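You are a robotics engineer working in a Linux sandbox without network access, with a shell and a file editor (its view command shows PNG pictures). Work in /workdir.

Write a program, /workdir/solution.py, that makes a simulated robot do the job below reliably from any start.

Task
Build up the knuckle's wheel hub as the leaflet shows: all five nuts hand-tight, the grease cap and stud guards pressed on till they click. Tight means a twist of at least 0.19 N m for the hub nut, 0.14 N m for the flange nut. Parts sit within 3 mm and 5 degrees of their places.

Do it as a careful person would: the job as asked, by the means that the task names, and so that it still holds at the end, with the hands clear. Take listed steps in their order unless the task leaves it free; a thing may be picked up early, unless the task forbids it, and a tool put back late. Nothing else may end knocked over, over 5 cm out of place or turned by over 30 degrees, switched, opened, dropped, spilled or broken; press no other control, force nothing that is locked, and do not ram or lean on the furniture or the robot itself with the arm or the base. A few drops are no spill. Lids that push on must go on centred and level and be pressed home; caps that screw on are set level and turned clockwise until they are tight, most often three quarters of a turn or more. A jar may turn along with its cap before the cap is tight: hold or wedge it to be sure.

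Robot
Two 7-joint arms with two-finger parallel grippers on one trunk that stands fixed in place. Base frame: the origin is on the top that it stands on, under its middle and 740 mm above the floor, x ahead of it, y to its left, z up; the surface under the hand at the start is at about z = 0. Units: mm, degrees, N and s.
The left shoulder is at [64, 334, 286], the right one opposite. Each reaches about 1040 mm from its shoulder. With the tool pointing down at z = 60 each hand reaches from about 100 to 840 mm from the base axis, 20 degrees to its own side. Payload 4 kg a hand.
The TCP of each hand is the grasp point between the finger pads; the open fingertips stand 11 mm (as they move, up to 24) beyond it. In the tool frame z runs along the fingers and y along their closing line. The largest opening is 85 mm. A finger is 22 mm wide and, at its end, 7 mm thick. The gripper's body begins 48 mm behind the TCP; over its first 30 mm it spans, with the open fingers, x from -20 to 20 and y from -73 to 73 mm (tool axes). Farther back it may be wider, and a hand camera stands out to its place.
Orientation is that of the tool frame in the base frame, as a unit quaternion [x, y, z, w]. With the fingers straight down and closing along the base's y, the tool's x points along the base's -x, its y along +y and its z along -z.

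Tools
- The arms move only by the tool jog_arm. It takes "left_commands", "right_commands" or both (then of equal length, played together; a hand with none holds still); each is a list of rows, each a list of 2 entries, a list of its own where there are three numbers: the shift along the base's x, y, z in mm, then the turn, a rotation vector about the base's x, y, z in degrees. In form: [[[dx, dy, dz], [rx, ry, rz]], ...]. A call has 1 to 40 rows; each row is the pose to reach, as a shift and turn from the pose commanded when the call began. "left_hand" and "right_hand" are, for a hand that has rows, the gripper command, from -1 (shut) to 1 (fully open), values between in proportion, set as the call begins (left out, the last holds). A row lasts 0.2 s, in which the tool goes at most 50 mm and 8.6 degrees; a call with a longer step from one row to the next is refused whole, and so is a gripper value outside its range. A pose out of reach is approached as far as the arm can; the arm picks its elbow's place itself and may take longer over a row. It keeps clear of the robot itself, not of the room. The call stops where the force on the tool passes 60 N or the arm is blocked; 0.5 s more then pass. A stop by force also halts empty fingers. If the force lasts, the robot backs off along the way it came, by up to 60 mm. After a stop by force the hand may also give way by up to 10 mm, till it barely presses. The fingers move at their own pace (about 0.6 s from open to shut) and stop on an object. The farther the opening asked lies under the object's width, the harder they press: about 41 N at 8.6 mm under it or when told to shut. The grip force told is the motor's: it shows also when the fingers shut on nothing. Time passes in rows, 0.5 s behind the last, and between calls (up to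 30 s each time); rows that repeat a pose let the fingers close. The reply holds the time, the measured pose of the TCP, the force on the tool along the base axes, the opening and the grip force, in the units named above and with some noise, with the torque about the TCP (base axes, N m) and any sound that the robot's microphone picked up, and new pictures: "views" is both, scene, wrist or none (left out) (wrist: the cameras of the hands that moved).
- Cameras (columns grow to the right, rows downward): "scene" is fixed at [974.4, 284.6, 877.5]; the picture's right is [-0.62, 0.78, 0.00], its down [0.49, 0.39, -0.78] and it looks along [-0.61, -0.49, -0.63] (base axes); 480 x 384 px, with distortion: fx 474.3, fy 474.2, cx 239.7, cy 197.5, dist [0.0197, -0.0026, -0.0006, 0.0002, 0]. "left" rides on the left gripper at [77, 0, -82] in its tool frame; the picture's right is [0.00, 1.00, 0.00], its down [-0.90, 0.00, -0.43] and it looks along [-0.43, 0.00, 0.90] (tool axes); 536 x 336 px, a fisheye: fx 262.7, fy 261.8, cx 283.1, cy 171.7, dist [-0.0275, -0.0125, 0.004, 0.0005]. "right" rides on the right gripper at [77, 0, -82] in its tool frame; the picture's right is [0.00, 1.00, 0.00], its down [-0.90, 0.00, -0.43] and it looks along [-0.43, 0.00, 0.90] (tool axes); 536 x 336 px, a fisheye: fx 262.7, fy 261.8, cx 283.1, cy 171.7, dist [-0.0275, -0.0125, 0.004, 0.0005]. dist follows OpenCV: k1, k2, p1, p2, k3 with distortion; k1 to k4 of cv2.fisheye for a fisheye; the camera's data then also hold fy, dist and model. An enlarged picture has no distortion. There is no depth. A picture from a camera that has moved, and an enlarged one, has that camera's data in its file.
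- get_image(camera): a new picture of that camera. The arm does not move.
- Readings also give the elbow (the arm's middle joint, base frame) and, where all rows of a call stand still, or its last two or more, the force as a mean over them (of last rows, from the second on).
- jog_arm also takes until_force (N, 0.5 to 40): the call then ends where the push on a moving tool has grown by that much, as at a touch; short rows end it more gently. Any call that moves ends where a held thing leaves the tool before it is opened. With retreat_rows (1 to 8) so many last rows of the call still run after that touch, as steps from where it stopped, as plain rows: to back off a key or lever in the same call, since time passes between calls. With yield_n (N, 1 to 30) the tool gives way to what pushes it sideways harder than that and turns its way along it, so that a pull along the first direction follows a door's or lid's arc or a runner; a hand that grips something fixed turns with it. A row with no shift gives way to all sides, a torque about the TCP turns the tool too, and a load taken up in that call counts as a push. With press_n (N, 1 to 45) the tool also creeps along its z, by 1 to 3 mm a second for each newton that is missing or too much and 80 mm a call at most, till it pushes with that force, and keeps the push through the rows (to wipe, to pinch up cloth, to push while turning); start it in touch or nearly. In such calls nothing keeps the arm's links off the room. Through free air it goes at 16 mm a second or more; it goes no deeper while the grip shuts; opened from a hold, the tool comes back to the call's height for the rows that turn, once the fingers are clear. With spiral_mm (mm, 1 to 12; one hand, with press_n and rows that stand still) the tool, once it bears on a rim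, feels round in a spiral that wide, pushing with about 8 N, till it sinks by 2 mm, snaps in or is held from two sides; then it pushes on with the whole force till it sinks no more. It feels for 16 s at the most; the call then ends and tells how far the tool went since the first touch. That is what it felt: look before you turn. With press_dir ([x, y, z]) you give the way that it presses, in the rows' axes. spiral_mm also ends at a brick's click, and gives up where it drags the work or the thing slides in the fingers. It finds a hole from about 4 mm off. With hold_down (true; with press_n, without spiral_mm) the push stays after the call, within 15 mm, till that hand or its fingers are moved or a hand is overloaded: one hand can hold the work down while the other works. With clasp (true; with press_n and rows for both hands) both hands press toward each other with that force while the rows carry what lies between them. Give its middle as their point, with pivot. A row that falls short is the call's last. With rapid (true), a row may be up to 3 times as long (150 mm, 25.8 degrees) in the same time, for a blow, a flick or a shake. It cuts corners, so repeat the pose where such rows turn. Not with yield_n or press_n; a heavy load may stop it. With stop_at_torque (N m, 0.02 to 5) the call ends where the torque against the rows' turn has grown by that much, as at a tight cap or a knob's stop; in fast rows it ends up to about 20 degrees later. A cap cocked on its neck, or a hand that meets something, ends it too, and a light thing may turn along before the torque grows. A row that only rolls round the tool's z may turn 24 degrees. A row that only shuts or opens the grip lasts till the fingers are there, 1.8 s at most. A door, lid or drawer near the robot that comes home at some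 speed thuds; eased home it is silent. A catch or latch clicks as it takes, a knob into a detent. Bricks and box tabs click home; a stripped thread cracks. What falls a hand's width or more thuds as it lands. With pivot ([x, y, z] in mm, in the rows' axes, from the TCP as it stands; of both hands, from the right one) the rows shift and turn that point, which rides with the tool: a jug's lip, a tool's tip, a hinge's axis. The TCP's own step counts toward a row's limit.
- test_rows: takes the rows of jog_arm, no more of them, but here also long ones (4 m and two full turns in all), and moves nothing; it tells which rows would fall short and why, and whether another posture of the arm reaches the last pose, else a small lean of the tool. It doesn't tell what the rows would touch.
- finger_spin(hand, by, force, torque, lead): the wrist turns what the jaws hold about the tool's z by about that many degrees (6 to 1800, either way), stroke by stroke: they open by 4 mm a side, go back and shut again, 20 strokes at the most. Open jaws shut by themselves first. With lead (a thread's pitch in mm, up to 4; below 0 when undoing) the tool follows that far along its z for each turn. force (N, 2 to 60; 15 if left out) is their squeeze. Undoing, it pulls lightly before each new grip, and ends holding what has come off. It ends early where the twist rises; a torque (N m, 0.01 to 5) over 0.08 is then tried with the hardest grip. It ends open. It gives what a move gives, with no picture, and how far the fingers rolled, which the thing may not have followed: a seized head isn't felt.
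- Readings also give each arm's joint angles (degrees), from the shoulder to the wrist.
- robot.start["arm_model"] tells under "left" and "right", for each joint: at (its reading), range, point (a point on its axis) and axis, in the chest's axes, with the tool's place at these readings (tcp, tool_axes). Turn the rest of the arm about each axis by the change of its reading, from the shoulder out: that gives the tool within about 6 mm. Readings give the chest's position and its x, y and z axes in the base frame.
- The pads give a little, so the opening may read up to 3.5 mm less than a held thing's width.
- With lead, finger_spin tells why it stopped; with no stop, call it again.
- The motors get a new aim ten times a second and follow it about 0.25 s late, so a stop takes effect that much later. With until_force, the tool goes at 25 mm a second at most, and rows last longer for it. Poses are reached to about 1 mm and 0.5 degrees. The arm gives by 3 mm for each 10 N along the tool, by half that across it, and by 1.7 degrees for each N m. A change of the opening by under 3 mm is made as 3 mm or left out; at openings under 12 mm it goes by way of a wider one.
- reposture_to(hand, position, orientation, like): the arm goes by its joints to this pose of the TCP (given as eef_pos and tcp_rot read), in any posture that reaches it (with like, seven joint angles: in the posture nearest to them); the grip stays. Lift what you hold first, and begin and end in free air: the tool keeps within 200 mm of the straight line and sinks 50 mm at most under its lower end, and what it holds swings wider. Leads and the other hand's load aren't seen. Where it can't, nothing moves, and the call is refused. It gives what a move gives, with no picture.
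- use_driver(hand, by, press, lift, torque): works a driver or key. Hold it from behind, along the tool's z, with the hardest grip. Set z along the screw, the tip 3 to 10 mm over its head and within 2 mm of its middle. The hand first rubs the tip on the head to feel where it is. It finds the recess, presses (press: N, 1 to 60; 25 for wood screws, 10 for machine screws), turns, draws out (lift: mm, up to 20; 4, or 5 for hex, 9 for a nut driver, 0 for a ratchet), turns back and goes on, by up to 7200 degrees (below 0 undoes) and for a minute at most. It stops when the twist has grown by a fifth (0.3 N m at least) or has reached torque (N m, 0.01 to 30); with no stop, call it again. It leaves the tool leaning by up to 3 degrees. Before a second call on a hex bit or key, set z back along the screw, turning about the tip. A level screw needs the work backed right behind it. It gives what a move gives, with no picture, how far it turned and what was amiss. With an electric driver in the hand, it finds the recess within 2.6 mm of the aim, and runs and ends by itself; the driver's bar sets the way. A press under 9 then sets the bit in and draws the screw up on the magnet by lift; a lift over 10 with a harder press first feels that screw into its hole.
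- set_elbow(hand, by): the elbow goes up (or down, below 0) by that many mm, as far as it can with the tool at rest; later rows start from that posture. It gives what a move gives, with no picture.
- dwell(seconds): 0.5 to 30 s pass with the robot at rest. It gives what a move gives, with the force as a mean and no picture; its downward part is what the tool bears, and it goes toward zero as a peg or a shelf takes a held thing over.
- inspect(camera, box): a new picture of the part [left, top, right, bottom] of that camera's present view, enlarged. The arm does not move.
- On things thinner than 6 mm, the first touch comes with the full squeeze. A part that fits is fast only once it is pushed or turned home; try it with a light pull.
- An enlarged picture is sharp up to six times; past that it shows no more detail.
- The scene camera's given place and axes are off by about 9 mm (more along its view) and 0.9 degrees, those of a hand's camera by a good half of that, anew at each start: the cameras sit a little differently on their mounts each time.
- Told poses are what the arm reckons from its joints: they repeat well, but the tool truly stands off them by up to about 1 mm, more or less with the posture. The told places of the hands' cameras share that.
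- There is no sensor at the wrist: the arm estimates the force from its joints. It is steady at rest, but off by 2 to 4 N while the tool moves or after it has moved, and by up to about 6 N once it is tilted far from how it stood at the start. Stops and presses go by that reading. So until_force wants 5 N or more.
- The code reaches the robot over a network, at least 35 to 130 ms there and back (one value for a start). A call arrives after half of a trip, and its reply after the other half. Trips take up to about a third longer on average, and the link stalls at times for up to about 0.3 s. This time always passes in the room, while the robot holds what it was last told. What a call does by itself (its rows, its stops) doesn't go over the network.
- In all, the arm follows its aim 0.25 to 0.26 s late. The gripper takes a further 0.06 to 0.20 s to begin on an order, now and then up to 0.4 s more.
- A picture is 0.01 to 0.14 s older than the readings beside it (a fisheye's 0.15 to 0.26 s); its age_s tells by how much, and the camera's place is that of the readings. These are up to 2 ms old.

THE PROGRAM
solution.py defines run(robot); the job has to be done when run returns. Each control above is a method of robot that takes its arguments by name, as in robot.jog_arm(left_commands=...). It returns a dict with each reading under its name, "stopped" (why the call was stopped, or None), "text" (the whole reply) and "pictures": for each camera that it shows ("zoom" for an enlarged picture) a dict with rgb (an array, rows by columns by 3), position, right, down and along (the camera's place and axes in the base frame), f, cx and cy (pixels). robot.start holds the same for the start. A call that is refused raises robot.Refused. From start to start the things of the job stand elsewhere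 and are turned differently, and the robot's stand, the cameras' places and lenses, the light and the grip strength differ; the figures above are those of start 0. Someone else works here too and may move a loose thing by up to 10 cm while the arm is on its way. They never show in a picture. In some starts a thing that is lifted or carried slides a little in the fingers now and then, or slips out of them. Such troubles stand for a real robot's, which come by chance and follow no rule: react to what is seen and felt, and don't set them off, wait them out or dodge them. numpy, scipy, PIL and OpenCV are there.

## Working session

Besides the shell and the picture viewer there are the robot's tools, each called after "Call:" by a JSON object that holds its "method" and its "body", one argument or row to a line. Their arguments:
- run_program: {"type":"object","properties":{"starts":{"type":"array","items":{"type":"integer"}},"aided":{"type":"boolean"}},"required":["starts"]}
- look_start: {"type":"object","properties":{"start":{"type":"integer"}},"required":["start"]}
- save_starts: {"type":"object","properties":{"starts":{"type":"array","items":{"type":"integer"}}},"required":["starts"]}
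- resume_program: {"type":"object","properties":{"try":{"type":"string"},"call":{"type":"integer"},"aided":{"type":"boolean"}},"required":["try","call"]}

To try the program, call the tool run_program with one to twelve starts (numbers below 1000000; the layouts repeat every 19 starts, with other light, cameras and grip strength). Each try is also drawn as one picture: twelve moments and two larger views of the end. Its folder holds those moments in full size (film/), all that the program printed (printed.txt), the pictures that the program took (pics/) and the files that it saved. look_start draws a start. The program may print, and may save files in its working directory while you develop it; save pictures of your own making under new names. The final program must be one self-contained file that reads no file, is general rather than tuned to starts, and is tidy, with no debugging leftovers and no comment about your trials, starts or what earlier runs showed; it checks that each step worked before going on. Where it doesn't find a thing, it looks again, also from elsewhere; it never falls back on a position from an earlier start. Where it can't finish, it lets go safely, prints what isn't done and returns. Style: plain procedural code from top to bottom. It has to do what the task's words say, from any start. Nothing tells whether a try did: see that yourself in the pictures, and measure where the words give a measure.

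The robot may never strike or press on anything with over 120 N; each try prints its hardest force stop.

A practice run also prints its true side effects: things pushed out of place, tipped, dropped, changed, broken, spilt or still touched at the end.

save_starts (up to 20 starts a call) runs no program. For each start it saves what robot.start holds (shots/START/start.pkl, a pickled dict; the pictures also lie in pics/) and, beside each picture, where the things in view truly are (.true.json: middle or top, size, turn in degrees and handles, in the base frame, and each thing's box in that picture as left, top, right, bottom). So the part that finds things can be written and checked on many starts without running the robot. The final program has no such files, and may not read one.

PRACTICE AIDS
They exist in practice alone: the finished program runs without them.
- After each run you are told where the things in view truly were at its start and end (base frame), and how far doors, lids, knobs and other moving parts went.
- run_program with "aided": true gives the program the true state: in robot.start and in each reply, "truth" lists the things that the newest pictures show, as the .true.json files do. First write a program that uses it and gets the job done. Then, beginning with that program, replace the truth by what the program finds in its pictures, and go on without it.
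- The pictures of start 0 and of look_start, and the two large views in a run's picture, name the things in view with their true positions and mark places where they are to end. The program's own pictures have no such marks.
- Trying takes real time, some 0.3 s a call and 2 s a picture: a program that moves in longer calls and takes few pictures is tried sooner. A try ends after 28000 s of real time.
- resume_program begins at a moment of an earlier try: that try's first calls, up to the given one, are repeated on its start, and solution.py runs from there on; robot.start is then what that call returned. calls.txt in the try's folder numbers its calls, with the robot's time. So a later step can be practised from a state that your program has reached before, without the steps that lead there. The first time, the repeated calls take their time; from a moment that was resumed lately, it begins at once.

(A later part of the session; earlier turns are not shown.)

Call:
{"method": "run_program", "body": {
  "starts": [20,21,22,23,24,26,27,28,30,31],
  "aided": true
}}

```text
start 20: the program ran to its end; ended at 821 s after 448 calls; force stops 0; side effects: none; picture: runs/020_start20/film.png
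truly, at the start (base frame, mm): splash shield middle [242.0, -581.0, 8.0], turned -2.0 degrees; bearing unit middle [405.0, -465.0, 24.0], turned -82.0 degrees; grease seal middle [410.0, -659.0, 4.0], turned 4.0 degrees; wheel hub middle [408.0, -74.0, 38.0], turned 98.0 degrees; hub washer middle [215.0, 85.0, 14.0], turned 90.0 degrees; guide bush middle [485.0, -288.0, 15.0], turned -124.0 degrees; guide bush middle [80.0, -175.0, 15.0], turned 135.0 degrees; speed sensor middle [195.0, 176.0, 19.0], turned 60.0 degrees; flange nut middle [158.0, -145.0, 7.0], turned 40.0 degrees; flange nut middle [244.0, 10.0, 7.0], turned -170.0 degrees; flange nut middle [294.0, -160.0, 7.0], turned -123.0 degrees; flange nut middle [451.0, 162.0, 7.0], turned -13.0 degrees; hub nut middle [314.0, 173.0, 7.0], turned -91.0 degrees; grease cap middle [420.0, -288.0, 12.0], turned -62.0 degrees; stud guard middle [281.0, -61.0, 13.0], turned 10.0 degrees; stud guard middle [373.0, 92.0, 13.0], turned 174.0 degrees
truly, at the end (base frame, mm): splash shield middle [242.0, -581.0, 8.0], turned -2.0 degrees; bearing unit middle [405.0, -465.0, 24.0], turned -82.0 degrees; grease seal middle [410.0, -659.0, 4.0], turned 4.0 degrees; wheel hub middle [408.0, -74.0, 38.0], turned 98.0 degrees; hub washer middle [215.0, 85.0, 14.0], turned 90.0 degrees; guide bush middle [405.0, -362.0, 220.0], turned -79.0 degrees; guide bush middle [405.0, -234.0, 220.0], turned 46.0 degrees; speed sensor middle [274.0, -213.0, 237.0], turned 141.0 degrees; flange nut middle [158.0, -145.0, 7.0], turned 40.0 degrees; flange nut middle [244.0, 10.0, 7.0], turned -170.0 degrees; flange nut middle [294.0, -160.0, 7.0], turned -123.0 degrees; flange nut middle [451.0, 162.0, 7.0], turned -13.0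 degrees; hub nut middle [314.0, 173.0, 7.0], turned -91.0 degrees; grease cap middle [334.0, -760.0, 12.0], turned -47.0 degrees; stud guard middle [281.0, -61.0, 13.0], turned 10.0 degrees; stud guard middle [373.0, 92.0, 13.0], turned 174.0 degrees
^^
  File "solution.py", line 1512, in install
    raise RuntimeError(f'the {kind} could not be fitted')
RuntimeError: the sensor could not be fitted

failed in step sensor 818.2

start 21: the program ran to its end; ended at 518 s after 310 calls; force stops 0; side effects: none; picture: runs/020_start21/film.png
truly, at the start (base frame, mm): splash shield middle [217.0, -626.0, 8.0], turned -30.0 degrees; bearing unit middle [310.0, -400.0, 24.0], turned -60.0 degrees; grease seal middle [396.0, -636.0, 4.0], turned -118.0 degrees; wheel hub middle [233.0, -56.0, 38.0], turned 175.0 degrees; hub washer middle [215.0, 185.0, 14.0], turned 90.0 degrees; guide bush middle [471.0, -332.0, 15.0], turned 17.0 degrees; guide bush middle [479.0, -217.0, 15.0], turned 103.0 degrees; speed sensor middle [224.0, 87.0, 8.0], turned -6.0 degrees; flange nut middle [324.0, 204.0, 7.0], turned 96.0 degrees; flange nut middle [147.0, 56.0, 7.0], turned -140.0 degrees; flange nut middle [394.0, -24.0, 7.0], turned 12.0 degrees; flange nut middle [443.0, 19.0, 7.0], turned -72.0 degrees; hub nut middle [48.0, 82.0, 7.0], turned -22.0 degrees; grease cap middle [84.0, -101.0, 12.0], turned 161.0 degrees; stud guard middle [455.0, 103.0, 13.0], turned 42.0 degrees; stud guard middle [431.0, -72.0, 13.0], turned -147.0 degrees
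truly, at the end (base frame, mm): splash shield middle [217.0, -626.0, 8.0], turned -30.0 degrees; bearing unit middle [310.0, -400.0, 24.0], turned -60.0 degrees; grease seal middle [396.0, -636.0, 4.0], turned -118.0 degrees; wheel hub middle [233.0, -56.0, 38.0], turned 175.0 degrees; hub washer middle [215.0, 185.0, 14.0], turned 90.0 degrees; guide bush middle [405.0, -134.0, 220.0], turned 48.0 degrees; guide bush middle [405.0, -262.0, 220.0], turned 104.0 degrees; speed sensor middle [143.0, -260.0, 18.0], turned 127.0 degrees; flange nut middle [324.0, 204.0, 7.0], turned 96.0 degrees; flange nut middle [147.0, 56.0, 7.0], turned -140.0 degrees; flange nut middle [394.0, -24.0, 7.0], turned 12.0 degrees; flange nut middle [443.0, 19.0, 7.0], turned -72.0 degrees; hub nut middle [48.0, 82.0, 7.0], turned -22.0 degrees; grease cap middle [84.0, -101.0, 12.0], turned 161.0 degrees; stud guard middle [455.0, 103.0, 13.0], turned 42.0 degrees; stud guard middle [431.0, -72.0, 13.0], turned -147.0 degrees
^^
  File "solution.py", line 1512, in install
    raise RuntimeError(f'the {kind} could not be fitted')
RuntimeError: the sensor could not be fitted

failed in step sensor 516.5

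start 22: the program ran to its end; ended at 737 s after 413 calls; force stops 0; side effects: none; picture: runs/020_start22/film.png
truly, at the start (base frame, mm): splash shield middle [237.0, -557.0, 8.0], turned 13.0 degrees; bearing unit middle [437.0, -494.0, 24.0], turned 120.0 degrees; grease seal middle [380.0, -749.0, 4.0], turned 117.0 degrees; wheel hub middle [155.0, -88.0, 38.0], turned -64.0 degrees; hub washer middle [215.0, 85.0, 14.0], turned 90.0 degrees; guide bush middle [368.0, -128.0, 15.0], turned -26.0 degrees; guide bush middle [458.0, 37.0, 15.0], turned -165.0 degrees; speed sensor middle [466.0, -26.0, 19.0], turned -54.0 degrees; flange nut middle [450.0, -30.0, 7.0], turned 50.0 degrees; flange nut middle [449.0, -263.0, 7.0], turned -8.0 degrees; flange nut middle [363.0, 60.0, 7.0], turned -30.0 degrees; flange nut middle [276.0, 151.0, 7.0], turned -137.0 degrees; hub nut middle [274.0, 236.0, 7.0], turned 107.0 degrees; grease cap middle [430.0, -194.0, 12.0], turned 43.0 degrees; stud guard middle [389.0, 8.0, 13.0], turned 82.0 degrees; stud guard middle [358.0, 185.0, 13.0], turned 176.0 degrees
truly, at the end (base frame, mm): splash shield middle [237.0, -557.0, 8.0], turned 13.0 degrees; bearing unit middle [437.0, -494.0, 24.0], turned 120.0 degrees; grease seal middle [380.0, -749.0, 4.0], turned 117.0 degrees; wheel hub middle [155.0, -88.0, 38.0], turned -64.0 degrees; hub washer middle [215.0, 85.0, 14.0], turned 90.0 degrees; guide bush middle [405.0, -234.0, 220.0], turned -43.0 degrees; guide bush middle [405.0, -362.0, 220.0], turned 151.0 degrees; speed sensor middle [274.0, -213.0, 237.0], turned 68.0 degrees; flange nut middle [450.0, -30.0, 7.0], turned 50.0 degrees; flange nut middle [449.0, -263.0, 7.0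], turned -8.0 degrees; flange nut middle [363.0, 60.0, 7.0], turned -30.0 degrees; flange nut middle [276.0, 151.0, 7.0], turned -137.0 degrees; hub nut middle [274.0, 236.0, 7.0], turned 107.0 degrees; grease cap middle [430.0, -194.0, 12.0], turned 43.0 degrees; stud guard middle [389.0, 8.0, 13.0], turned 82.0 degrees; stud guard middle [358.0, 185.0, 13.0], turned 176.0 degrees
^^
  File "solution.py", line 1512, in install
    raise RuntimeError(f'the {kind} could not be fitted')
RuntimeError: the sensor could not be fitted

failed in step sensor 734.7

start 23: the program ran to its end; ended at 701 s after 399 calls; force stops 0; side effects: none; picture: runs/020_start23/film.png
truly, at the start (base frame, mm): splash shield middle [217.0, -525.0, 8.0], turned -178.0 degrees; bearing unit middle [408.0, -538.0, 24.0], turned -10.0 degrees; grease seal middle [254.0, -824.0, 4.0], turned 84.0 degrees; wheel hub middle [155.0, -77.0, 38.0], turned -7.0 degrees; hub washer middle [215.0, 85.0, 14.0], turned 90.0 degrees; guide bush middle [415.0, -398.0, 15.0], turned 55.0 degrees; guide bush middle [432.0, -247.0, 15.0], turned 112.0 degrees; speed sensor middle [176.0, 80.0, 19.0], turned -168.0 degrees; flange nut middle [330.0, 176.0, 7.0], turned -127.0 degrees; flange nut middle [301.0, 105.0, 7.0], turned 1.0 degrees; flange nut middle [404.0, -135.0, 7.0], turned -180.0 degrees; flange nut middle [144.0, 7.0, 7.0], turned -119.0 degrees; hub nut middle [192.0, 20.0, 7.0], turned -29.0 degrees; grease cap middle [129.0, 137.0, 12.0], turned 36.0 degrees; stud guard middle [381.0, -2.0, 13.0], turned 29.0 degrees; stud guard middle [393.0, -47.0, 13.0], turned 64.0 degrees
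truly, at the end (base frame, mm): splash shield middle [217.0, -525.0, 8.0], turned -178.0 degrees; bearing unit middle [408.0, -538.0, 24.0], turned -10.0 degrees; grease seal middle [254.0, -824.0, 4.0], turned 84.0 degrees; wheel hub middle [155.0, -77.0, 38.0], turned -7.0 degrees; hub washer middle [215.0, 85.0, 14.0], turned 90.0 degrees; guide bush middle [405.0, -362.0, 220.0], turned 56.0 degrees; guide bush middle [405.0, -234.0, 220.0], turned 128.0 degrees; speed sensor middle [274.0, -213.0, 237.0], turned 135.0 degrees; flange nut middle [330.0, 176.0, 7.0], turned -127.0 degrees; flange nut middle [301.0, 105.0, 7.0], turned 1.0 degrees; flange nut middle [404.0, -135.0, 7.0], turned -180.0 degrees; flange nut middle [144.0, 7.0, 7.0], turned -119.0 degrees; hub nut middle [192.0, 20.0, 7.0], turned -29.0 degrees; grease cap middle [129.0, 137.0, 12.0], turned 36.0 degrees; stud guard middle [381.0, -2.0, 13.0], turned 29.0 degrees; stud guard middle [393.0, -47.0, 13.0], turned 64.0 degrees
^^
  File "solution.py", line 1512, in install
    raise RuntimeError(f'the {kind} could not be fitted')
RuntimeError: the sensor could not be fitted

failed in step sensor 698.1

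start 24: the program ran to its end; ended at 767 s after 415 calls; force stops 0; side effects: none; picture: runs/020_start24/film.png
truly, at the start (base frame, mm): splash shield middle [187.0, -693.0, 8.0], turned -6.0 degrees; bearing unit middle [353.0, -647.0, 24.0], turned -97.0 degrees; grease seal middle [241.0, -545.0, 4.0], turned -72.0 degrees; wheel hub middle [130.0, -139.0, 38.0], turned -159.0 degrees; hub washer middle [215.0, 85.0, 14.0], turned 90.0 degrees; guide bush middle [440.0, 167.0, 15.0], turned -62.0 degrees; guide bush middle [469.0, -143.0, 15.0], turned 118.0 degrees; speed sensor middle [494.0, 7.0, 19.0], turned -141.0 degrees; flange nut middle [198.0, 196.0, 7.0], turned -108.0 degrees; flange nut middle [259.0, 39.0, 7.0], turned 71.0 degrees; flange nut middle [378.0, 60.0, 7.0], turned 10.0 degrees; flange nut middle [416.0, -314.0, 7.0], turned -169.0 degrees; hub nut middle [273.0, -144.0, 7.0], turned -32.0 degrees; grease cap middle [423.0, -28.0, 12.0], turned -119.0 degrees; stud guard middle [166.0, 46.0, 13.0], turned -98.0 degrees; stud guard middle [395.0, -140.0, 13.0], turned 101.0 degrees
truly, at the end (base frame, mm): splash shield middle [187.0, -693.0, 8.0], turned -6.0 degrees; bearing unit middle [353.0, -647.0, 24.0], turned -97.0 degrees; grease seal middle [241.0, -545.0, 4.0], turned -72.0 degrees; wheel hub middle [130.0, -139.0, 38.0], turned -159.0 degrees; hub washer middle [215.0, 85.0, 14.0], turned 90.0 degrees; guide bush middle [405.0, -234.0, 220.0], turned -106.0 degrees; guide bush middle [405.0, -362.0, 220.0], turned 90.0 degrees; speed sensor middle [274.0, -213.0, 237.0], turned -145.0 degrees; flange nut middle [198.0, 196.0, 7.0], turned -108.0 degrees; flange nut middle [259.0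, 39.0, 7.0], turned 71.0 degrees; flange nut middle [378.0, 60.0, 7.0], turned 10.0 degrees; flange nut middle [416.0, -314.0, 7.0], turned -169.0 degrees; hub nut middle [273.0, -144.0, 7.0], turned -32.0 degrees; grease cap middle [423.0, -28.0, 12.0], turned -119.0 degrees; stud guard middle [166.0, 46.0, 13.0], turned -98.0 degrees; stud guard middle [395.0, -140.0, 13.0], turned 101.0 degrees
^^
  File "solution.py", line 1512, in install
    raise RuntimeError(f'the {kind} could not be fitted')
RuntimeError: the sensor could not be fitted

failed in step sensor 764.4

start 26: the program ran to its end; ended at 706 s after 407 calls; force stops 0; side effects: none; picture: runs/020_start26/film.png
truly, at the start (base frame, mm): splash shield middle [307.0, -697.0, 8.0], turned 30.0 degrees; bearing unit middle [235.0, -472.0, 24.0], turned 32.0 degrees; grease seal middle [366.0, -509.0, 4.0], turned 168.0 degrees; wheel hub middle [108.0, -138.0, 38.0], turned 58.0 degrees; hub washer middle [215.0, 85.0, 14.0], turned 90.0 degrees; guide bush middle [462.0, -317.0, 15.0], turned 97.0 degrees; guide bush middle [256.0, -128.0, 15.0], turned 103.0 degrees; speed sensor middle [486.0, 11.0, 19.0], turned 171.0 degrees; flange nut middle [457.0, -402.0, 7.0], turned 164.0 degrees; flange nut middle [437.0, -104.0, 7.0], turned -48.0 degrees; flange nut middle [461.0, -245.0, 7.0], turned -146.0 degrees; flange nut middle [374.0, -153.0, 7.0], turned 106.0 degrees; hub nut middle [402.0, 160.0, 7.0], turned -145.0 degrees; grease cap middle [144.0, 5.0, 12.0], turned -1.0 degrees; stud guard middle [248.0, 9.0, 13.0], turned 66.0 degrees; stud guard middle [469.0, -189.0, 13.0], turned -15.0 degrees
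truly, at the end (base frame, mm): splash shield middle [307.0, -697.0, 8.0], turned 30.0 degrees; bearing unit middle [235.0, -472.0, 24.0], turned 32.0 degrees; grease seal middle [366.0, -509.0, 4.0], turned 168.0 degrees; wheel hub middle [108.0, -138.0, 38.0], turned 58.0 degrees; hub washer middle [215.0, 85.0, 14.0], turned 90.0 degrees; guide bush middle [405.0, -234.0, 220.0], turned 113.0 degrees; guide bush middle [405.0, -362.0, 220.0], turned 59.0 degrees; speed sensor middle [274.0, -213.0, 237.0], turned -86.0 degrees; flange nut middle [457.0, -402.0, 7.0], turned 164.0 degrees; flange nut middle [437.0, -104.0, 7.0], turned -48.0 degrees; flange nut middle [461.0, -245.0, 7.0], turned -146.0 degrees; flange nut middle [374.0, -153.0, 7.0], turned 106.0 degrees; hub nut middle [402.0, 160.0, 7.0], turned -145.0 degrees; grease cap middle [144.0, 5.0, 12.0], turned -1.0 degrees; stud guard middle [248.0, 9.0, 13.0], turned 66.0 degrees; stud guard middle [469.0, -189.0, 13.0], turned -15.0 degrees
^^
  File "solution.py", line 1512, in install
    raise RuntimeError(f'the {kind} could not be fitted')
RuntimeError: the sensor could not be fitted

failed in step sensor 703.9

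start 27: the program ran to its end; ended at 737 s after 412 calls; force stops 0; side effects: none; picture: runs/020_start27/film.png
truly, at the start (base frame, mm): splash shield middle [173.0, -528.0, 8.0], turned 146.0 degrees; bearing unit middle [433.0, -414.0, 24.0], turned -72.0 degrees; grease seal middle [448.0, -559.0, 4.0], turned -64.0 degrees; wheel hub middle [263.0, -30.0, 38.0], turned -52.0 degrees; hub washer middle [215.0, 135.0, 14.0], turned 90.0 degrees; guide bush middle [293.0, 166.0, 15.0], turned -140.0 degrees; guide bush middle [381.0, 142.0, 15.0], turned -5.0 degrees; speed sensor middle [183.0, -275.0, 29.0], turned -55.0 degrees; flange nut middle [391.0, 42.0, 7.0], turned 24.0 degrees; flange nut middle [469.0, -208.0, 7.0], turned -61.0 degrees; flange nut middle [459.0, -138.0, 7.0], turned -115.0 degrees; flange nut middle [470.0, 134.0, 7.0], turned -114.0 degrees; hub nut middle [97.0, 236.0, 7.0], turned 171.0 degrees; grease cap middle [381.0, 254.0, 12.0], turned -72.0 degrees; stud guard middle [56.0, -101.0, 13.0], turned -88.0 degrees; stud guard middle [450.0, 10.0, 13.0], turned -96.0 degrees
truly, at the end (base frame, mm): splash shield middle [173.0, -528.0, 8.0], turned 146.0 degrees; bearing unit middle [433.0, -414.0, 24.0], turned -72.0 degrees; grease seal middle [448.0, -559.0, 4.0], turned -64.0 degrees; wheel hub middle [263.0, -30.0, 38.0], turned -52.0 degrees; hub washer middle [215.0, 135.0, 14.0], turned 90.0 degrees; guide bush middle [405.0, -184.0, 220.0], turned 176.0 degrees; guide bush middle [405.0, -312.0, 220.0], turned -65.0 degrees; speed sensor middle [274.0, -163.0, 237.0], turned 145.0 degrees; flange nut middle [391.0, 42.0, 7.0], turned 24.0 degrees; flange nut middle [469.0, -208.0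, 7.0], turned -61.0 degrees; flange nut middle [459.0, -138.0, 7.0], turned -115.0 degrees; flange nut middle [470.0, 134.0, 7.0], turned -114.0 degrees; hub nut middle [97.0, 236.0, 7.0], turned 171.0 degrees; grease cap middle [381.0, 254.0, 12.0], turned -72.0 degrees; stud guard middle [56.0, -101.0, 13.0], turned -88.0 degrees; stud guard middle [450.0, 10.0, 13.0], turned -96.0 degrees
^^
  File "solution.py", line 1512, in install
    raise RuntimeError(f'the {kind} could not be fitted')
RuntimeError: the sensor could not be fitted

failed in step sensor 734.1

start 28: the program ran to its end; ended at 713 s after 406 calls; force stops 0; side effects: none; picture: runs/020_start28/film.png
truly, at the start (base frame, mm): splash shield middle [159.0, -603.0, 8.0], turned -69.0 degrees; bearing unit middle [438.0, -487.0, 24.0], turned 114.0 degrees; grease seal middle [407.0, -620.0, 4.0], turned -104.0 degrees; wheel hub middle [226.0, -140.0, 36.0], turned 22.0 degrees; hub washer middle [215.0, 85.0, 14.0], turned 90.0 degrees; guide bush middle [475.0, -77.0, 15.0], turned 52.0 degrees; guide bush middle [57.0, -239.0, 15.0], turned -178.0 degrees; speed sensor middle [173.0, -221.0, 29.0], turned -165.0 degrees; flange nut middle [403.0, 5.0, 7.0], turned 91.0 degrees; flange nut middle [25.0, -141.0, 7.0], turned 38.0 degrees; flange nut middle [414.0, -274.0, 7.0], turned -102.0 degrees; flange nut middle [425.0, -53.0, 7.0], turned 155.0 degrees; hub nut middle [302.0, 193.0, 7.0], turned -173.0 degrees; grease cap middle [307.0, 89.0, 12.0], turned -57.0 degrees; stud guard middle [388.0, 126.0, 13.0], turned 44.0 degrees; stud guard middle [431.0, -233.0, 13.0], turned -82.0 degrees
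truly, at the end (base frame, mm): splash shield middle [159.0, -603.0, 8.0], turned -69.0 degrees; bearing unit middle [438.0, -487.0, 24.0], turned 114.0 degrees; grease seal middle [407.0, -620.0, 4.0], turned -104.0 degrees; wheel hub middle [226.0, -140.0, 36.0], turned 22.0 degrees; hub washer middle [215.0, 85.0, 14.0], turned 90.0 degrees; guide bush middle [405.0, -234.0, 220.0], turned 35.0 degrees; guide bush middle [405.0, -362.0, 220.0], turned 47.0 degrees; speed sensor middle [274.0, -213.0, 237.0], turned 95.0 degrees; flange nut middle [403.0, 5.0, 7.0], turned 91.0 degrees; flange nut middle [25.0, -141.0, 7.0], turned 38.0 degrees; flange nut middle [414.0, -274.0, 7.0], turned -102.0 degrees; flange nut middle [425.0, -53.0, 7.0], turned 155.0 degrees; hub nut middle [302.0, 193.0, 7.0], turned -173.0 degrees; grease cap middle [307.0, 89.0, 12.0], turned -57.0 degrees; stud guard middle [388.0, 126.0, 13.0], turned 44.0 degrees; stud guard middle [431.0, -233.0, 13.0], turned -82.0 degrees
^^
  File "solution.py", line 1512, in install
    raise RuntimeError(f'the {kind} could not be fitted')
RuntimeError: the sensor could not be fitted

failed in step sensor 710.6

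start 30: the program ran to its end; ended at 759 s after 393 calls; force stops 0; side effects: none; picture: runs/020_start30/film.png
truly, at the start (base frame, mm): splash shield middle [178.0, -582.0, 8.0], turned -83.0 degrees; bearing unit middle [375.0, -564.0, 24.0], turned -172.0 degrees; grease seal middle [416.0, -712.0, 4.0], turned -168.0 degrees; wheel hub middle [273.0, -127.0, 36.0], turned 49.0 degrees; hub washer middle [215.0, 85.0, 14.0], turned 90.0 degrees; guide bush middle [475.0, -37.0, 15.0], turned 87.0 degrees; guide bush middle [384.0, 8.0, 15.0], turned -15.0 degrees; speed sensor middle [267.0, -20.0, 8.0], turned 153.0 degrees; flange nut middle [105.0, -89.0, 7.0], turned 52.0 degrees; flange nut middle [365.0, 242.0, 7.0], turned 62.0 degrees; flange nut middle [288.0, 152.0, 7.0], turned -128.0 degrees; flange nut middle [286.0, 41.0, 7.0], turned 126.0 degrees; hub nut middle [195.0, 170.0, 7.0], turned -158.0 degrees; grease cap middle [412.0, 78.0, 12.0], turned -25.0 degrees; stud guard middle [459.0, -166.0, 13.0], turned -147.0 degrees; stud guard middle [421.0, -257.0, 13.0], turned -73.0 degrees
truly, at the end (base frame, mm): splash shield middle [178.0, -582.0, 8.0], turned -83.0 degrees; bearing unit middle [375.0, -564.0, 24.0], turned -172.0 degrees; grease seal middle [416.0, -712.0, 4.0], turned -168.0 degrees; wheel hub middle [273.0, -127.0, 36.0], turned 49.0 degrees; hub washer middle [215.0, 85.0, 14.0], turned 90.0 degrees; guide bush middle [405.0, -362.0, 220.0], turned 41.0 degrees; guide bush middle [405.0, -234.0, 220.0], turned -48.0 degrees; speed sensor middle [269.0, -205.0, 242.0], turned 13.0 degrees; flange nut middle [105.0, -89.0, 7.0], turned 52.0 degrees; flange nut middle [365.0, 242.0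, 7.0], turned 62.0 degrees; flange nut middle [288.0, 152.0, 7.0], turned -128.0 degrees; flange nut middle [286.0, 41.0, 7.0], turned 126.0 degrees; hub nut middle [195.0, 170.0, 7.0], turned -158.0 degrees; grease cap middle [412.0, 78.0, 12.0], turned -25.0 degrees; stud guard middle [459.0, -166.0, 13.0], turned -147.0 degrees; stud guard middle [421.0, -257.0, 13.0], turned -73.0 degrees
^^
  File "solution.py", line 1512, in install
    raise RuntimeError(f'the {kind} could not be fitted')
RuntimeError: the sensor could not be fitted

failed in step sensor 756.3

start 31: the program ran to its end; ended at 745 s after 385 calls; force stops 0; side effects: none; picture: runs/020_start31/film.png
truly, at the start (base frame, mm): splash shield middle [225.0, -552.0, 8.0], turned 124.0 degrees; bearing unit middle [431.0, -491.0, 24.0], turned 41.0 degrees; grease seal middle [444.0, -682.0, 4.0], turned 132.0 degrees; wheel hub middle [219.0, 34.0, 34.0], turned 108.0 degrees; hub washer middle [215.0, 85.0, 14.0], turned 90.0 degrees; guide bush middle [354.0, -136.0, 15.0], turned 124.0 degrees; guide bush middle [144.0, 149.0, 15.0], turned -73.0 degrees; speed sensor middle [205.0, -283.0, 29.0], turned -10.0 degrees; flange nut middle [154.0, -113.0, 7.0], turned -106.0 degrees; flange nut middle [346.0, 178.0, 7.0], turned 4.0 degrees; flange nut middle [431.0, -367.0, 7.0], turned 138.0 degrees; flange nut middle [468.0, -273.0, 7.0], turned -92.0 degrees; hub nut middle [399.0, 77.0, 7.0], turned 106.0 degrees; grease cap middle [480.0, -108.0, 12.0], turned -148.0 degrees; stud guard middle [455.0, -196.0, 13.0], turned 44.0 degrees; stud guard middle [394.0, -185.0, 13.0], turned 124.0 degrees
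truly, at the end (base frame, mm): splash shield middle [225.0, -552.0, 8.0], turned 124.0 degrees; bearing unit middle [431.0, -491.0, 24.0], turned 41.0 degrees; grease seal middle [444.0, -682.0, 4.0], turned 132.0 degrees; wheel hub middle [219.0, 34.0, 34.0], turned 108.0 degrees; hub washer middle [215.0, 85.0, 14.0], turned 90.0 degrees; guide bush middle [405.0, -234.0, 220.0], turned 107.0 degrees; guide bush middle [405.0, -362.0, 220.0], turned -163.0 degrees; speed sensor middle [274.0, -213.0, 237.0], turned 30.0 degrees; flange nut middle [154.0, -113.0, 7.0], turned -106.0 degrees; flange nut middle [346.0, 178.0, 7.0], turned 4.0 degrees; flange nut middle [431.0, -367.0, 7.0], turned 138.0 degrees; flange nut middle [468.0, -273.0, 7.0], turned -92.0 degrees; hub nut middle [399.0, 77.0, 7.0], turned 106.0 degrees; grease cap middle [480.0, -108.0, 12.0], turned -148.0 degrees; stud guard middle [455.0, -196.0, 13.0], turned 44.0 degrees; stud guard middle [394.0, -185.0, 13.0], turned 124.0 degrees
^^
  File "solution.py", line 1512, in install
    raise RuntimeError(f'the {kind} could not be fitted')
RuntimeError: the sensor could not be fitted

failed in step sensor 742.3
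```

```bash
cd /workdir; grep -h "ONSEAT sensor" runs/020_start2{2,3}/trace.txt | head -6;  grep -h "ONSEAT bush" runs/020_start2{2,3,4}/trace.txt | head -6; grep -n "step 2" -A32 runs/020_start22/trace.txt | cut -c1-230
```

```text
   ONSEAT sensor ('[-38.7  77.6 220.3] yaw 110.9 axis [-8.2 28.2]', array([-0.2,  1.9,  4.2])) q 0.81
   ONSEAT sensor ('[-39.9  77.9 220.1] yaw 110.7 axis [-7.9 28.1]', array([0. , 3. , 4.5])) q 0.81
   ONSEAT sensor ('[-39.3  77.1 220.1] yaw 110.8 axis [-8.  28.1]', array([-0.5,  2.5,  4.4])) q 0.83
   ONSEAT sensor ('[-39.2  78.  221.1] yaw 110.8 axis [-8.1 28. ]', array([0.8, 2.2, 4.3])) q 0.80
   ONSEAT sensor ('[-38.8  77.5 220.4] yaw 110.7 axis [-8. 28.]', array([-0.2,  2. ,  4.4])) q 0.81
   ONSEAT sensor ('[-38.9  78.2 220.5] yaw 110.9 axis [-8.2 28. ]', array([0.3, 2. , 4.2])) q 0.81
   ONSEAT bush ('[ 89.8  65.3 205.9] yaw -0.0 axis [ 0.5 -0.1]', array([0.9, 0.8, 0.5])) q 0.84
   ONSEAT bush ('[ 90.  -62.3 205.4] yaw -0.0 axis [0.7 0.2]', array([0.4, 0.3, 0.7])) q 0.84
   ONSEAT bush ('[ 89.6  66.5 206.3] yaw 0.0 axis [0.5 0. ]', array([1.3, 0.6, 0.5])) q 0.85
   ONSEAT bush ('[ 89.1 -61.7 206.1] yaw 0.0 axis [0.6 0.1]', array([1.1, 1. , 0.6])) q 0.85
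   ONSEAT bush ('[ 90.   65.5 205.8] yaw -0.0 axis [0.7 0. ]', array([0.8, 0.5, 0.7])) q 0.85
   ONSEAT bush ('[ 89.6 -62.5 206.6] yaw -0.0 axis [0.6 0.3]', array([1.6, 0.6, 0.7])) q 0.84
140:=== step 2 call 97 wall 170 sensor
141-98 jog_ar 3  t169 [ 459.  -365.1  430.4] F [ 0.1 -1.4  0.2] op 28.5 0 q3 1 
142-   PICK sensor [466.3 -25.4  -0.3] yaw -0.0 axis [0. 0.] tilt 0 slant 0 askew 0
143-99 repost 0  t173 [435.6 -47.4 430.5] F [0.2 1.2 1.2] op 28.5 0 q3 0 
144-100 jog_ar 15 {'right_hand': -0.39} t176 [461.4 -29.6 131.7] F [-0.4 -0.5  1.6] op 25.5 0 q3 -1 
145-101 look
146-102 jog_ar 5  t179 [466.4 -26.1  59. ] F [0.2 0.2 0.4] op 25.5 0 q3 -1 
147-103 jog_ar 2  t180 [466.4 -24.6  59.2] F [1.4 0.1 2. ] op 25.5 0 q3 -1 
148-104 jog_ar 3 {'until_force': 14} t182 [466.2 -25.1  38.4] F [-0.3 -0.6  2.5] op 25.5 0 q3 -1 
149-105 jog_ar 1 {'right_hand': -1.0} t183 [466.1 -25.2  38.2] F [-0.3 -0.7  2.5] op 15.5 43 q3 -1 
150-106 jog_ar 3  t184 [466.2 -25.1  69.2] F [ 0.1 -1.   1.4] op 15.5 44 q3 -1 
151-107 look
152-   INHAND sensor shift [-0.7  0.  -0.4] turn [ 0.2 -0.5  0.1] rel [150.3 274.3  31.6] yaw -0.2 axis [1.1 0.2] q 0.75
153-108 jog_ar 20  t189 [ 263.9 -190.3  278.2] F [ 1.1 -0.9  2.5] op 15.5 44 q3 -25 
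154-109 look
155-   TRUTH speed sensor [268.0, -199.0, 262.0] 56.0 31 [240.0, 284.0]
156-   INHAND sensor shift [-0.1 -0.1 -0. ] turn [ 0.2 -0.3  0.1] rel [-43.3  91.7 246.1] yaw 114.5 axis [-12.1  27.6] q 0.69
157-110 jog_ar 2  t190 [ 264.  -190.4  278.6] F [-0.3 -1.3  0.8] op 15.5 44 q3 -25 
158-111 jog_ar 9 {'until_force': 10} t192 [ 268.1 -199.   264.5] F [-0.9 -0.4  2.6] op 15.5 44 q3 -24 stopped in row 7 (right hand): the force on the tool changed by as much as was asked; the commanded pose now lies on the row's l
159-112 look
160-   TRUTH speed sensor [272.0, -208.0, 248.0] 57.0 30 [226.0, 270.0]
161-   INHAND sensor shift [-0.  -0.1 -0. ] turn [0.1 0.  0.1] rel [-39.1  83.6 232.1] yaw 114.6 axis [-12.   26.5] q 0.71
162-113 jog_ar 2 {'press_n': 12, 'spiral_mm': 4, 'press_dir': [0.21, -0.47, -0.86]} t195 [ 270.3 -204.8  254.7] F [-0.5  0.4  2.4] op 15.5 44 q3 -24 the right tool went since the first touch: [2.3, -6.1, -9.8] | stopped in row 2 (
163-114 jog_ar 1 {'until_force': 10} t196 [ 270.3 -204.9  254.6] F [-3.5  3.3  9.4] op 15.5 44 q3 -24 
164-115 look
165-   TRUTH speed sensor [274.0, -214.0, 238.0] 56.0 30 [216.0, 260.0]
166-   INHAND sensor shift [0. 0. 0.] turn [-0.1  0.1 -0. ] rel [-37.3  77.5 222.2] yaw 114.7 axis [-11.4  26.9] q 0.62
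167-116 jog_ar 1 {'right_hand': -0.44} t198 [ 270.3 -204.8  254.6] F [0.  0.1 1.5] op 24.4 0 q3 -24 
168-117 jog_ar 10  t200 [199.6 -50.6 426.6] F [ 0.9 -1.3  0.7] op 24.4 0 q3 -25 
169-118 repost 0  t205 [ 328.1 -216.6  430.3] F [0.9 0.1 1.4] op 24.4 0 q3 -6 
170-119 jog_ar 4  t207 [ 274.4 -217.   345. ] F [ 1.4 -1.1  1.2] op 24.4 0 q3 -7 
171-120 look
172-   TRUTH speed sensor [274.0, -213.0, 237.0] 56.0 31 [215.0, 259.0]
```

```bash
cd /workdir; for s in 20 21 22 23 24 26 27 28 30 31; do echo "== $s"; grep -h "Going on\|REFUSED\|left the tool\|thud\|=== step" runs/020_start$s/trace.txt | cut -c1-170 | awk '{k=$0; sub(/^[0-9]+ jog_ar.*op /,"",k); print k}' | uniq -c | head -14; done; cat dev/tr.sh
```

```text
== 20
      1 === step 0 call 57 wall 127 bush
      1 Going on after trouble with the bush: the bush is not in the fingers
      1 === step 1 call 90 wall 182 bush
      1 === step 2 call 130 wall 258 sensor
== 21
      1 === step 0 call 57 wall 118 bush
      1 === step 1 call 77 wall 148 bush
      1 === step 2 call 96 wall 175 sensor
      1 24.1 0 q3 -12 heard: thud
      4 Going on after trouble with the sensor: there is no way to grasp the sensor
== 22
      1 === step 0 call 57 wall 112 bush
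      1 === step 1 call 78 wall 143 bush
      1 === step 2 call 97 wall 170 sensor
== 23
      1 === step 0 call 57 wall 124 bush
      1 === step 1 call 76 wall 160 bush
      1 === step 2 call 96 wall 190 sensor
== 24
      1 === step 0 call 57 wall 125 bush
      1 0.0 22 q3 2 stopped in row 3 (right hand): the held thing left the tool
      1 Going on after trouble with the bush: stopped in row 3 (right hand): the held thing left the tool; the commanded pose is now the measured one
      1 === step 1 call 88 wall 176 bush
      1 === step 2 call 107 wall 201 sensor
== 26
      1 === step 0 call 57 wall 116 bush
      1 === step 1 call 76 wall 146 bush
      1 === step 2 call 95 wall 175 sensor
== 27
      1 === step 0 call 57 wall 112 bush
      1 Going on after trouble with the bush: the bush is no longer where it was
      1 === step 1 call 80 wall 150 bush
      1 === step 2 call 100 wall 181 sensor
== 28
      1 === step 0 call 57 wall 125 bush
      1 === step 1 call 76 wall 155 bush
      1 === step 2 call 97 wall 197 sensor
== 30
      1 === step 0 call 57 wall 126 bush
      1 === step 1 call 78 wall 153 bush
      1 === step 2 call 97 wall 185 sensor
      1 0.0 25 q3 -5 stopped in row 3 (right hand): the held thing left the tool
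      1 Going on after trouble with the sensor: stopped in row 3 (right hand): the held thing left the tool; the commanded pose is now the measured one
== 31
      1 === step 0 call 57 wall 126 bush
      1 === step 1 call 76 wall 157 bush
      1 === step 2 call 95 wall 187 sensor
      1 Going on after trouble with the sensor: the sensor is no longer where it was
#!/bin/bash
# tr.sh run [from-pattern] [to-pattern]
sed -n "/${2:-.}/,/${3:-NEVER}/p" /workdir/runs/$1/trace.txt | grep -v "^ .*File\|^  *[~^]" | sed "s/the force on the tool changed by as much as was asked.*/FORCE/; s/ (right hand)//; s/'right_hand'/rh/; s/jog_ar/j/; s/  */ /g; s/\[ /[/g; s/ \]/]/g" | cut -c1-190
```

```bash
cd /workdir; dev/tr.sh 020_start20 "step 0" "step 2" | grep -v "look\|repost" | cut -c1-150 | head -50; echo; dev/tr.sh 020_start24 "step 0" "step 1" | cut -c1-150| head -24
```

```text
=== step 0 call 57 wall 127 bush
58 j 3 t112 [313.8 -9.4 430.3] F [-1.6 0. -1.3] op 85.1 0 q3 -6 
 PICK bush [484.5 -288. -0.1] yaw -0.0 axis [-0. -0.] tilt 0 slant 0 askew 0
60 j 15 {rh: -0.29} t120 [484.6 -287.7 137.5] F [2.1 0. -1.4] op 30.4 0 q3 0 
62 j 5 t122 [483.6 -288.3 65.7] F [0.8 0.2 -0.9] op 30.4 0 q3 -1 
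63 j 2 t123 [483.9 -288.5 65.3] F [1.1 -0.5 -1.8] op 30.4 0 q3 -1 
64 j 3 {'until_force': 14} t125 [484.2 -288.1 45.2] F [-0.9 0.4 0.4] op 30.4 0 q3 -1 
65 j 1 {rh: -1.0} t126 [484.2 -288.1 45.3] F [-1.1 0.3 0.4] op 0.0 27 q3 -1 
66 j 1 {rh: -0.29} t127 [484.2 -288.1 45.2] F [-1. 0.2 0.6] op 30.0 0 q3 -1 
Going on after trouble with the bush: the bush is not in the fingers
67 j 21 t132 [484.4 -287.9 430.] F [-1.3 1.3 0.1] op 30.0 0 q3 -1 
68 j 1 t133 [506.7 -298.1 429.7] F [-0.6 0.2 0.] op 30.0 0 q3 -1 
69 j 3 t134 [480.3 -299.1 400.8] F [0.2 -0.6 -0.8] op 30.0 0 q3 -1 
 TRUTH guide bush [435.0, -342.0, 9.0] -98.0 77 [-6.0, 23.0]
 NEW bush [423.6 -352.8 4.3] tilt 77 s 1.77
 PICK bush [79.1 -174.6 0.1] yaw -0.0 axis [-0. 0.] tilt 0 slant 30 askew 30
71 j 2 t138 [507.2 -298.2 429.5] F [0.4 -0.1 -0.5] op 30.0 0 q3 -1 
73 j 16 {rh: -0.29} t145 [93.8 -147.4 130.2] F [-1.3 1.2 0.5] op 30.0 0 q3 -14 
 TRUTH guide bush [435.0, -342.0, 9.0] -98.0 77 [-6.0, 23.0]
75 j 5 t148 [81.8 -168.8 67.8] F [0.8 1.5 -2.3] op 30.0 0 q3 -13 
76 j 2 t149 [81.8 -168.7 68.] F [2.6 1.3 -1.8] op 30.0 0 q3 -13 
77 j 3 {'until_force': 14} t151 [81.9 -168.6 47.8] F [1.9 2.8 -0.4] op 30.0 0 q3 -12 
78 j 1 {rh: -1.0} t152 [81.9 -168.6 47.9] F [2.1 1.8 -0.7] op 20.1 33 q3 -12 
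79 j 3 t153 [81.8 -168. 78.2] F [1.4 2.2 -1.6] op 20.1 33 q3 -14 
 TRUTH guide bush [435.0, -342.0, 9.0] -98.0 77 [-6.0, 23.0]
 INHAND bush shift [-0.1 -0.1 -0.] turn [0. -0.2 -0.3] rel [-235.5 124.1 31.1] yaw -1.6 axis [0.1 0.5] q 0.77
81 j 27 t160 [411.5 -237. 282.] F [-0.2 -0.5 -2.2] op 20.1 33 q3 18 
 TRUTH guide bush [435.0, -342.0, 9.0] -98.0 77 [-6.0, 23.0]
 TRUTH guide bush [405.0, -235.0, 249.0] 46.0 0 [234.0, 264.0]
 INHAND bush shift [-0.1 -0. -0.] turn [0. -0. -0.1] rel [90.1 65.2 234.8] yaw -90.1 axis [-0.1 0.1] q 0.77
83 j 2 t161 [411.1 -236.2 282.2] F [1.1 -0.3 -2.5] op 20.1 33 q3 18 
84 j 9 {'until_force': 10} t164 [410.8 -236.1 252.9] F [0.8 0.1 0.4] op 20.1 32 q3 17 stopped in row 9: FORCE
 TRUTH guide bush [435.0, -342.0, 9.0] -98.0 77 [-6.0, 23.0]
 TRUTH guide bush [405.0, -234.0, 220.0] 46.0 0 [205.0, 235.0]
 INHAND bush shift [0.2 0.1 -0.2] turn [-0. 0.2 0.5] rel [89.5 66.3 205.8] yaw -90.5 axis [0. -0.1] q 0.60
86 j 1 {rh: -0.34} t165 [410.8 -236.1 252.8] F [0.5 0.3 -0.4] op 28.5 0 q3 17 
87 j 9 t168 [528.1 -278.9 430.1] F [0.7 0.7 -1.2] op 28.5 0 q3 20 
89 j 4 t171 [403.1 -235.8 345.] F [1.2 0.9 -1.] op 28.5 0 q3 0 
 TRUTH guide bush [435.0, -342.0, 9.0] -98.0 77 [-6.0, 23.0]
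 TRUTH guide bush [405.0, -234.0, 220.0] 46.0 0 [205.0, 235.0]
 ONSEAT bush ('[89.3 66.4 206.] yaw 0.0 axis [0.6 -0.1]', array([1. , 0.8, 0.6])) q 0.80
=== step 1 call 90 wall 182 bush
91 j 3 t172 [456.1 -235.4 430.6] F [1.7 0.8 -3.5] op 28.5 0 q3 0 
93 j 4 t176 [491.4 -477.7 333.7] F [-0.3 0.4 -0.3] op 28.5 0 q3 0 
 TRUTH guide bush [435.0, -342.0, 9.0] -98.0 77 [-6.0, 23.0]
95 j 3 t179 [493.3 -513.3 429.7] F [-0.7 0.1 1.2] op 28.5 0 q3 2 
97 j 5 t183 [313. -551.6 333.8] F [0. 0.3 -0.1] op 28.5 0 q3 -2 
 TRUTH guide bush [435.0, -342.0, 9.0] -98.0 77 [-6.0, 23.0]
99 j 4 t186 [313.9 -632.8 431.] F [0.2 1.9 -0.1] op 28.5 0 q3 1 
 PICK cap [420.1 -287.6 -0.4] yaw -0.1 axis [0. -0.] tilt 0 slant 30 askew 30

=== step 0 call 57 wall 125 bush
58 j 3 t112 [314.1 -10.2 430.6] F [0.3 0.6 0.9] op 85.3 0 q3 -5 
 PICK bush [470.1 -142.8 -0.] yaw 0.0 axis [0. 0.] tilt 0 slant 0 askew 0
59 repost 0 t114 [470.7 -143. 430.3] F [0.4 0.2 0.4] op 85.3 0 q3 1 
60 j 15 {rh: -0.29} t118 [469.6 -142.8 137.5] F [-0.4 1. 1.9] op 30.2 0 q3 -1 
61 look
62 j 6 t121 [469.3 -143.3 66.6] F [0.1 -0.3 2.3] op 30.2 0 q3 2 
63 j 3 {'until_force': 14} t122 [469.8 -143.1 46.7] F [0.2 -0.3 2.6] op 30.2 0 q3 2 
64 j 1 {rh: -1.0} t124 [469.8 -143. 46.6] F [0.1 -0.3 2.5] op 19.4 26 q3 2 
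65 j 3 t125 [468.8 -143. 76.1] F [0.3 1. 0.4] op 0.0 22 q3 2 stopped in row 3: the held thing left the tool
Going on after trouble with the bush: stopped in row 3: the held thing left the tool; the commanded pose is now the measured one
66 j 18 t129 [468.8 -142.9 429.9] F [0.5 0.1 1.1] op 0.0 22 q3 2 
67 repost 0 t132 [313.5 -10.9 430.3] F [-0.3 0. 1.2] op 0.0 21 q3 -2 
68 j 4 t133 [299.7 -90.3 360.2] F [0.9 -0.1 0.9] op 0.0 22 q3 -2 
69 look
 NEW bush [467.1 -140.3 -0.2] tilt 0 s 1.82
 PICK bush [441.3 168.6 0.1] yaw -0.0 axis [0. 0.] tilt 0 slant 0 askew 0
70 j 3 t137 [314.4 -10.8 430.1] F [0.9 -0.2 0.6] op 0.0 21 q3 -3 
71 j 3 t138 [345. 43.6 429.1] F [0.5 0.2 0.2] op 0.0 22 q3 0 
72 j 16 {rh: -0.29} t142 [426.3 147.9 134.5] F [0.8 0.3 0.6] op 29.9 0 q3 1 
73 look
74 j 5 t145 [439.9 166. 65.9] F [-0.2 0.3 1.4] op 29.9 0 q3 1 
75 j 3 {'until_force': 14} t146 [440.1 166.2 44.5] F [0.4 0.3 0.7] op 29.9 0 q3 1 
76 j 1 {rh: -1.0} t147 [440.1 166.2 44.6] F [0.5 0.3 0.8] op 19.4 27 q3 1 
```

```bash
cd /workdir; dev/tr.sh 020_start21 "step 2" "no way" | grep -v "look\|repost" | cut -c1-170 | head -64
```

```text
=== step 2 call 96 wall 175 sensor
97 j 3 t166 [464.7 -264.9 430.2] F [-1.1 0.5 -1.7] op 28.1 0 q3 0 
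 PICK sensor [222.5 68.9 7.] yaw -122.7 axis [6.8 56.9] tilt 91 slant 46 askew 45
99 j 18 {rh: -0.39} t174 [229.2 94.5 101.5] F [-1.5 0.2 -0.7] op 28.1 0 q3 -1 
 TRUTH speed sensor [224.0, 87.0, 8.0] -6.0 90 [-2.0, 18.0]
101 j 5 t177 [226.4 99. 45.7] F [-0.9 1.6 1.] op 27.8 0 q3 -1 
102 j 2 t178 [226.4 100.2 46.] F [-1.5 0. 0.] op 27.8 0 q3 -1 
103 j 3 {'until_force': 14} t180 [226.5 100.5 25.9] F [-2.5 1.5 1.6] op 27.8 0 q3 -1 
104 j 1 {rh: -1.0} t180 [226.4 100.5 25.8] F [-1.6 -0.1 0.4] op 15.5 22 q3 -1 
105 j 3 t182 [225.8 99.8 55.6] F [-1.7 1. -1.3] op 15.5 23 q3 -1 
 TRUTH speed sensor [224.0, 86.0, 38.0] -7.0 90 [28.0, 48.0]
 INHAND sensor shift [-2.1 0.2 -1.6] turn [-0. 0.7 -0.6] rel [-93.1 268. 39.4] yaw 148.4 axis [6.3 56.9] q 0.71
107 j 18 t186 [270. -105.7 282.2] F [-1.6 0. 0.] op 15.5 24 q3 -11 
 TRUTH speed sensor [267.0, -99.0, 261.0] -49.0 31 [240.0, 282.0]
 INHAND sensor shift [-0. -0. -0.] turn [0. -0. 0.] rel [-43.6 92.1 246.3] yaw 114.7 axis [-12. 26.8] q 0.76
109 j 2 t187 [270.5 -105.2 282.5] F [-0.6 -1. -1.1] op 15.5 23 q3 -11 
110 j 7 {'until_force': 10} t189 [274.1 -112.9 268.7] F [0.1 -1.3 -0.3] op 15.5 23 q3 -10 stopped in row 7: FORCE
 TRUTH speed sensor [271.0, -106.0, 248.0] -49.0 32 [227.0, 269.0]
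 INHAND sensor shift [-0.1 -0.1 -0.] turn [0. -0.2 0.2] rel [-39.3 84.6 232.9] yaw 114.2 axis [-12.2 27.3] q 0.74
112 j 2 {'press_n': 12, 'spiral_mm': 4, 'press_dir': [0.21, -0.47, -0.86]} t193 [276.4 -120.7 258.8] F [0.1 0.3 -0.1] op 15.5 23 q3 -9 the right tool went since the first
113 j 1 {'until_force': 10} t194 [276.1 -120.1 259.6] F [0.9 -0.2 -1.] op 15.5 23 q3 -9 
 TRUTH speed sensor [273.0, -113.0, 239.0] -49.0 31 [218.0, 260.0]
 INHAND sensor shift [-0.2 -0.1 -0.2] turn [0. -0.6 0.3] rel [-37.5 77.9 223.8] yaw 114.6 axis [-12.2 26.8] q 0.72
115 j 1 {rh: -0.44} t195 [276. -120.1 259.7] F [-1. 0.1 -0.2] op 24.4 0 q3 -9 
116 j 8 t197 [299.3 -169.7 431.] F [-1.3 0.4 -1.2] op 24.4 0 q3 -11 
117 j 17 t201 [334.8 -116.2 429.9] F [-0.7 0.4 -0.3] op 24.4 0 q3 -12 
118 j 4 t202 [280.7 -115.5 355.] F [0. 0.8 0.1] op 24.4 0 q3 -13 
 TRUTH speed sensor [274.0, -113.0, 237.0] -47.0 31 [215.0, 259.0]
 ONSEAT sensor ('[-41.2 77.5 219.2] yaw 110.4 axis [-7.6 28.1]', array([-0.7, 4.5, 4.8])) q 0.80
 PICK sensor [273.4 -122.8 219.2] yaw 110.3 axis [-7.5 28.1] tilt 31 slant 11 askew 20
120 j 3 t205 [334.4 -115.8 431.] F [-1.9 0.4 -1.8] op 24.4 0 q3 -13 
122 j 6 {rh: -0.39} t212 [260.2 -70.6 336.9] F [-1. 0.2 -0.1] op 24.4 0 q3 -2 
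123 j 5 t215 [265.5 -96.4 273.7] F [-1.3 1.3 0.5] op 24.4 0 q3 -2 
124 j 3 {'until_force': 14} t216 [269.2 -106.2 257.1] F [-1.1 0.9 0.3] op 24.4 0 q3 -1 
125 j 1 {rh: -1.0} t217 [271. -105.5 258.] F [2.6 2.1 -0.1] op 15.9 23 q3 -1 
126 j 3 t218 [260.9 -92.8 282.2] F [-0.1 -0.2 -2.1] op 15.9 23 q3 -2 
 TRUTH speed sensor [263.0, -101.0, 262.0] -48.0 30 [240.0, 283.0]
 INHAND sensor shift [-2.5 0.9 -2.2] turn [-0.4 -0.1 -5.6] rel [-48.3 88.9 245.9] yaw 117.0 axis [-9.4 27.5] q 0.71
128 j 4 t220 [263. -90.1 282.7] F [-1.9 -0.5 0.6] op 15.9 23 q3 -3 
 TRUTH speed sensor [266.0, -98.0, 262.0] -50.0 31 [241.0, 284.0]
 INHAND sensor shift [0. 0. 0.] turn [-0. 0.1 -0.2] rel [-44. 91.9 246.6] yaw 115.3 axis [-12.4 27.1] q 0.76
130 j 2 t221 [264.5 -90.1 282.5] F [-0.7 1.1 -0.2] op 15.9 23 q3 -3 
131 j 9 {'until_force': 10} t223 [268.3 -98.1 268.2] F [-0.9 1.4 0.4] op 15.5 23 q3 -3 stopped in row 7: FORCE
 TRUTH speed sensor [272.0, -106.0, 248.0] -51.0 31 [227.0, 269.0]
 INHAND sensor shift [0. -0.4 0.] turn [0.2 0.1 2.6] rel [-39. 84.1 232.] yaw 111.4 axis [-11.4 27.] q 0.62
133 j 2 {'press_n': 12, 'spiral_mm': 4, 'press_dir': [0.21, -0.47, -0.86]} t228 [271.2 -106.2 257.6] F [-2.5 1.4 0.4] op 15.5 23 q3 -2 the right tool went since the first
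134 j 1 {'until_force': 10} t229 [271.2 -106.1 257.5] F [-4.5 1.8 4.5] op 15.5 22 q3 -2 
 TRUTH speed sensor [274.0, -114.0, 237.0] -52.0 31 [216.0, 259.0]
 INHAND sensor shift [-0.2 -0.2 -0.1] turn [0.2 -0.4 2.3] rel [-36.7 75.9 221.3] yaw 108.9 axis [-9.9 27.7] q 0.53
136 j 1 {rh: -0.44} t230 [271.2 -106.2 257.5] F [-2.3 1. -0.4] op 24.4 0 q3 -3 
137 j 9 t233 [241.2 -38. 428.1] F [-0.1 0. -1.2] op 24.4 0 q3 -5 
138 j 16 t237 [334.4 -115.6 429.8] F [-1.6 1.7 -0.5] op 24.4 0 q3 7 
139 j 4 t238 [280.3 -115.4 355.4] F [-0.8 0.6 -0.4] op 24.4 0 q3 6 
 TRUTH speed sensor [274.0, -113.0, 237.0] -51.0 31 [216.0, 259.0]
 ONSEAT sensor ('[-40.5 77.6 220.4] yaw 110.6 axis [-7.8 28.]', array([0.3, 3.6, 4.6])) q 0.82
 PICK sensor [274.1 -122.7 220.4] yaw 110.4 axis [-7.7 28.1] tilt 31 slant 16 askew 15
141 j 3 t241 [335.2 -116.5 430.7] F [-0.8 0.9 -1.] op 24.4 0 q3 6 
142 j 16 t244 [247.5 -9.4 430.2] F [0. -0.2 -0.9] op 24.4 0 q3 -7 
143 j 6 {rh: -0.39} t246 [256.8 -61.5 335.1] F [-1.2 1.8 -0.3] op 24.4 0 q3 -7 
144 j 5 t248 [264.8 -96.2 274.3] F [-1.4 1.2 0.7] op 24.4 0 q3 -7 
145 j 3 {'until_force': 14} t250 [269.9 -105.6 257.4] F [-2.1 1.8 1.] op 24.4 0 q3 -7 
146 j 1 {rh: -1.0} t251 [271. -105. 257.8] F [1.6 1.9 1.4] op 15.9 23 q3 -7 
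147 j 3 t252 [262.3 -91.8 282.1] F [-1.1 -0.1 -0.6] op 15.5 23 q3 -8 
 TRUTH speed sensor [265.0, -100.0, 262.0] -51.0 31 [241.0, 283.0]
```

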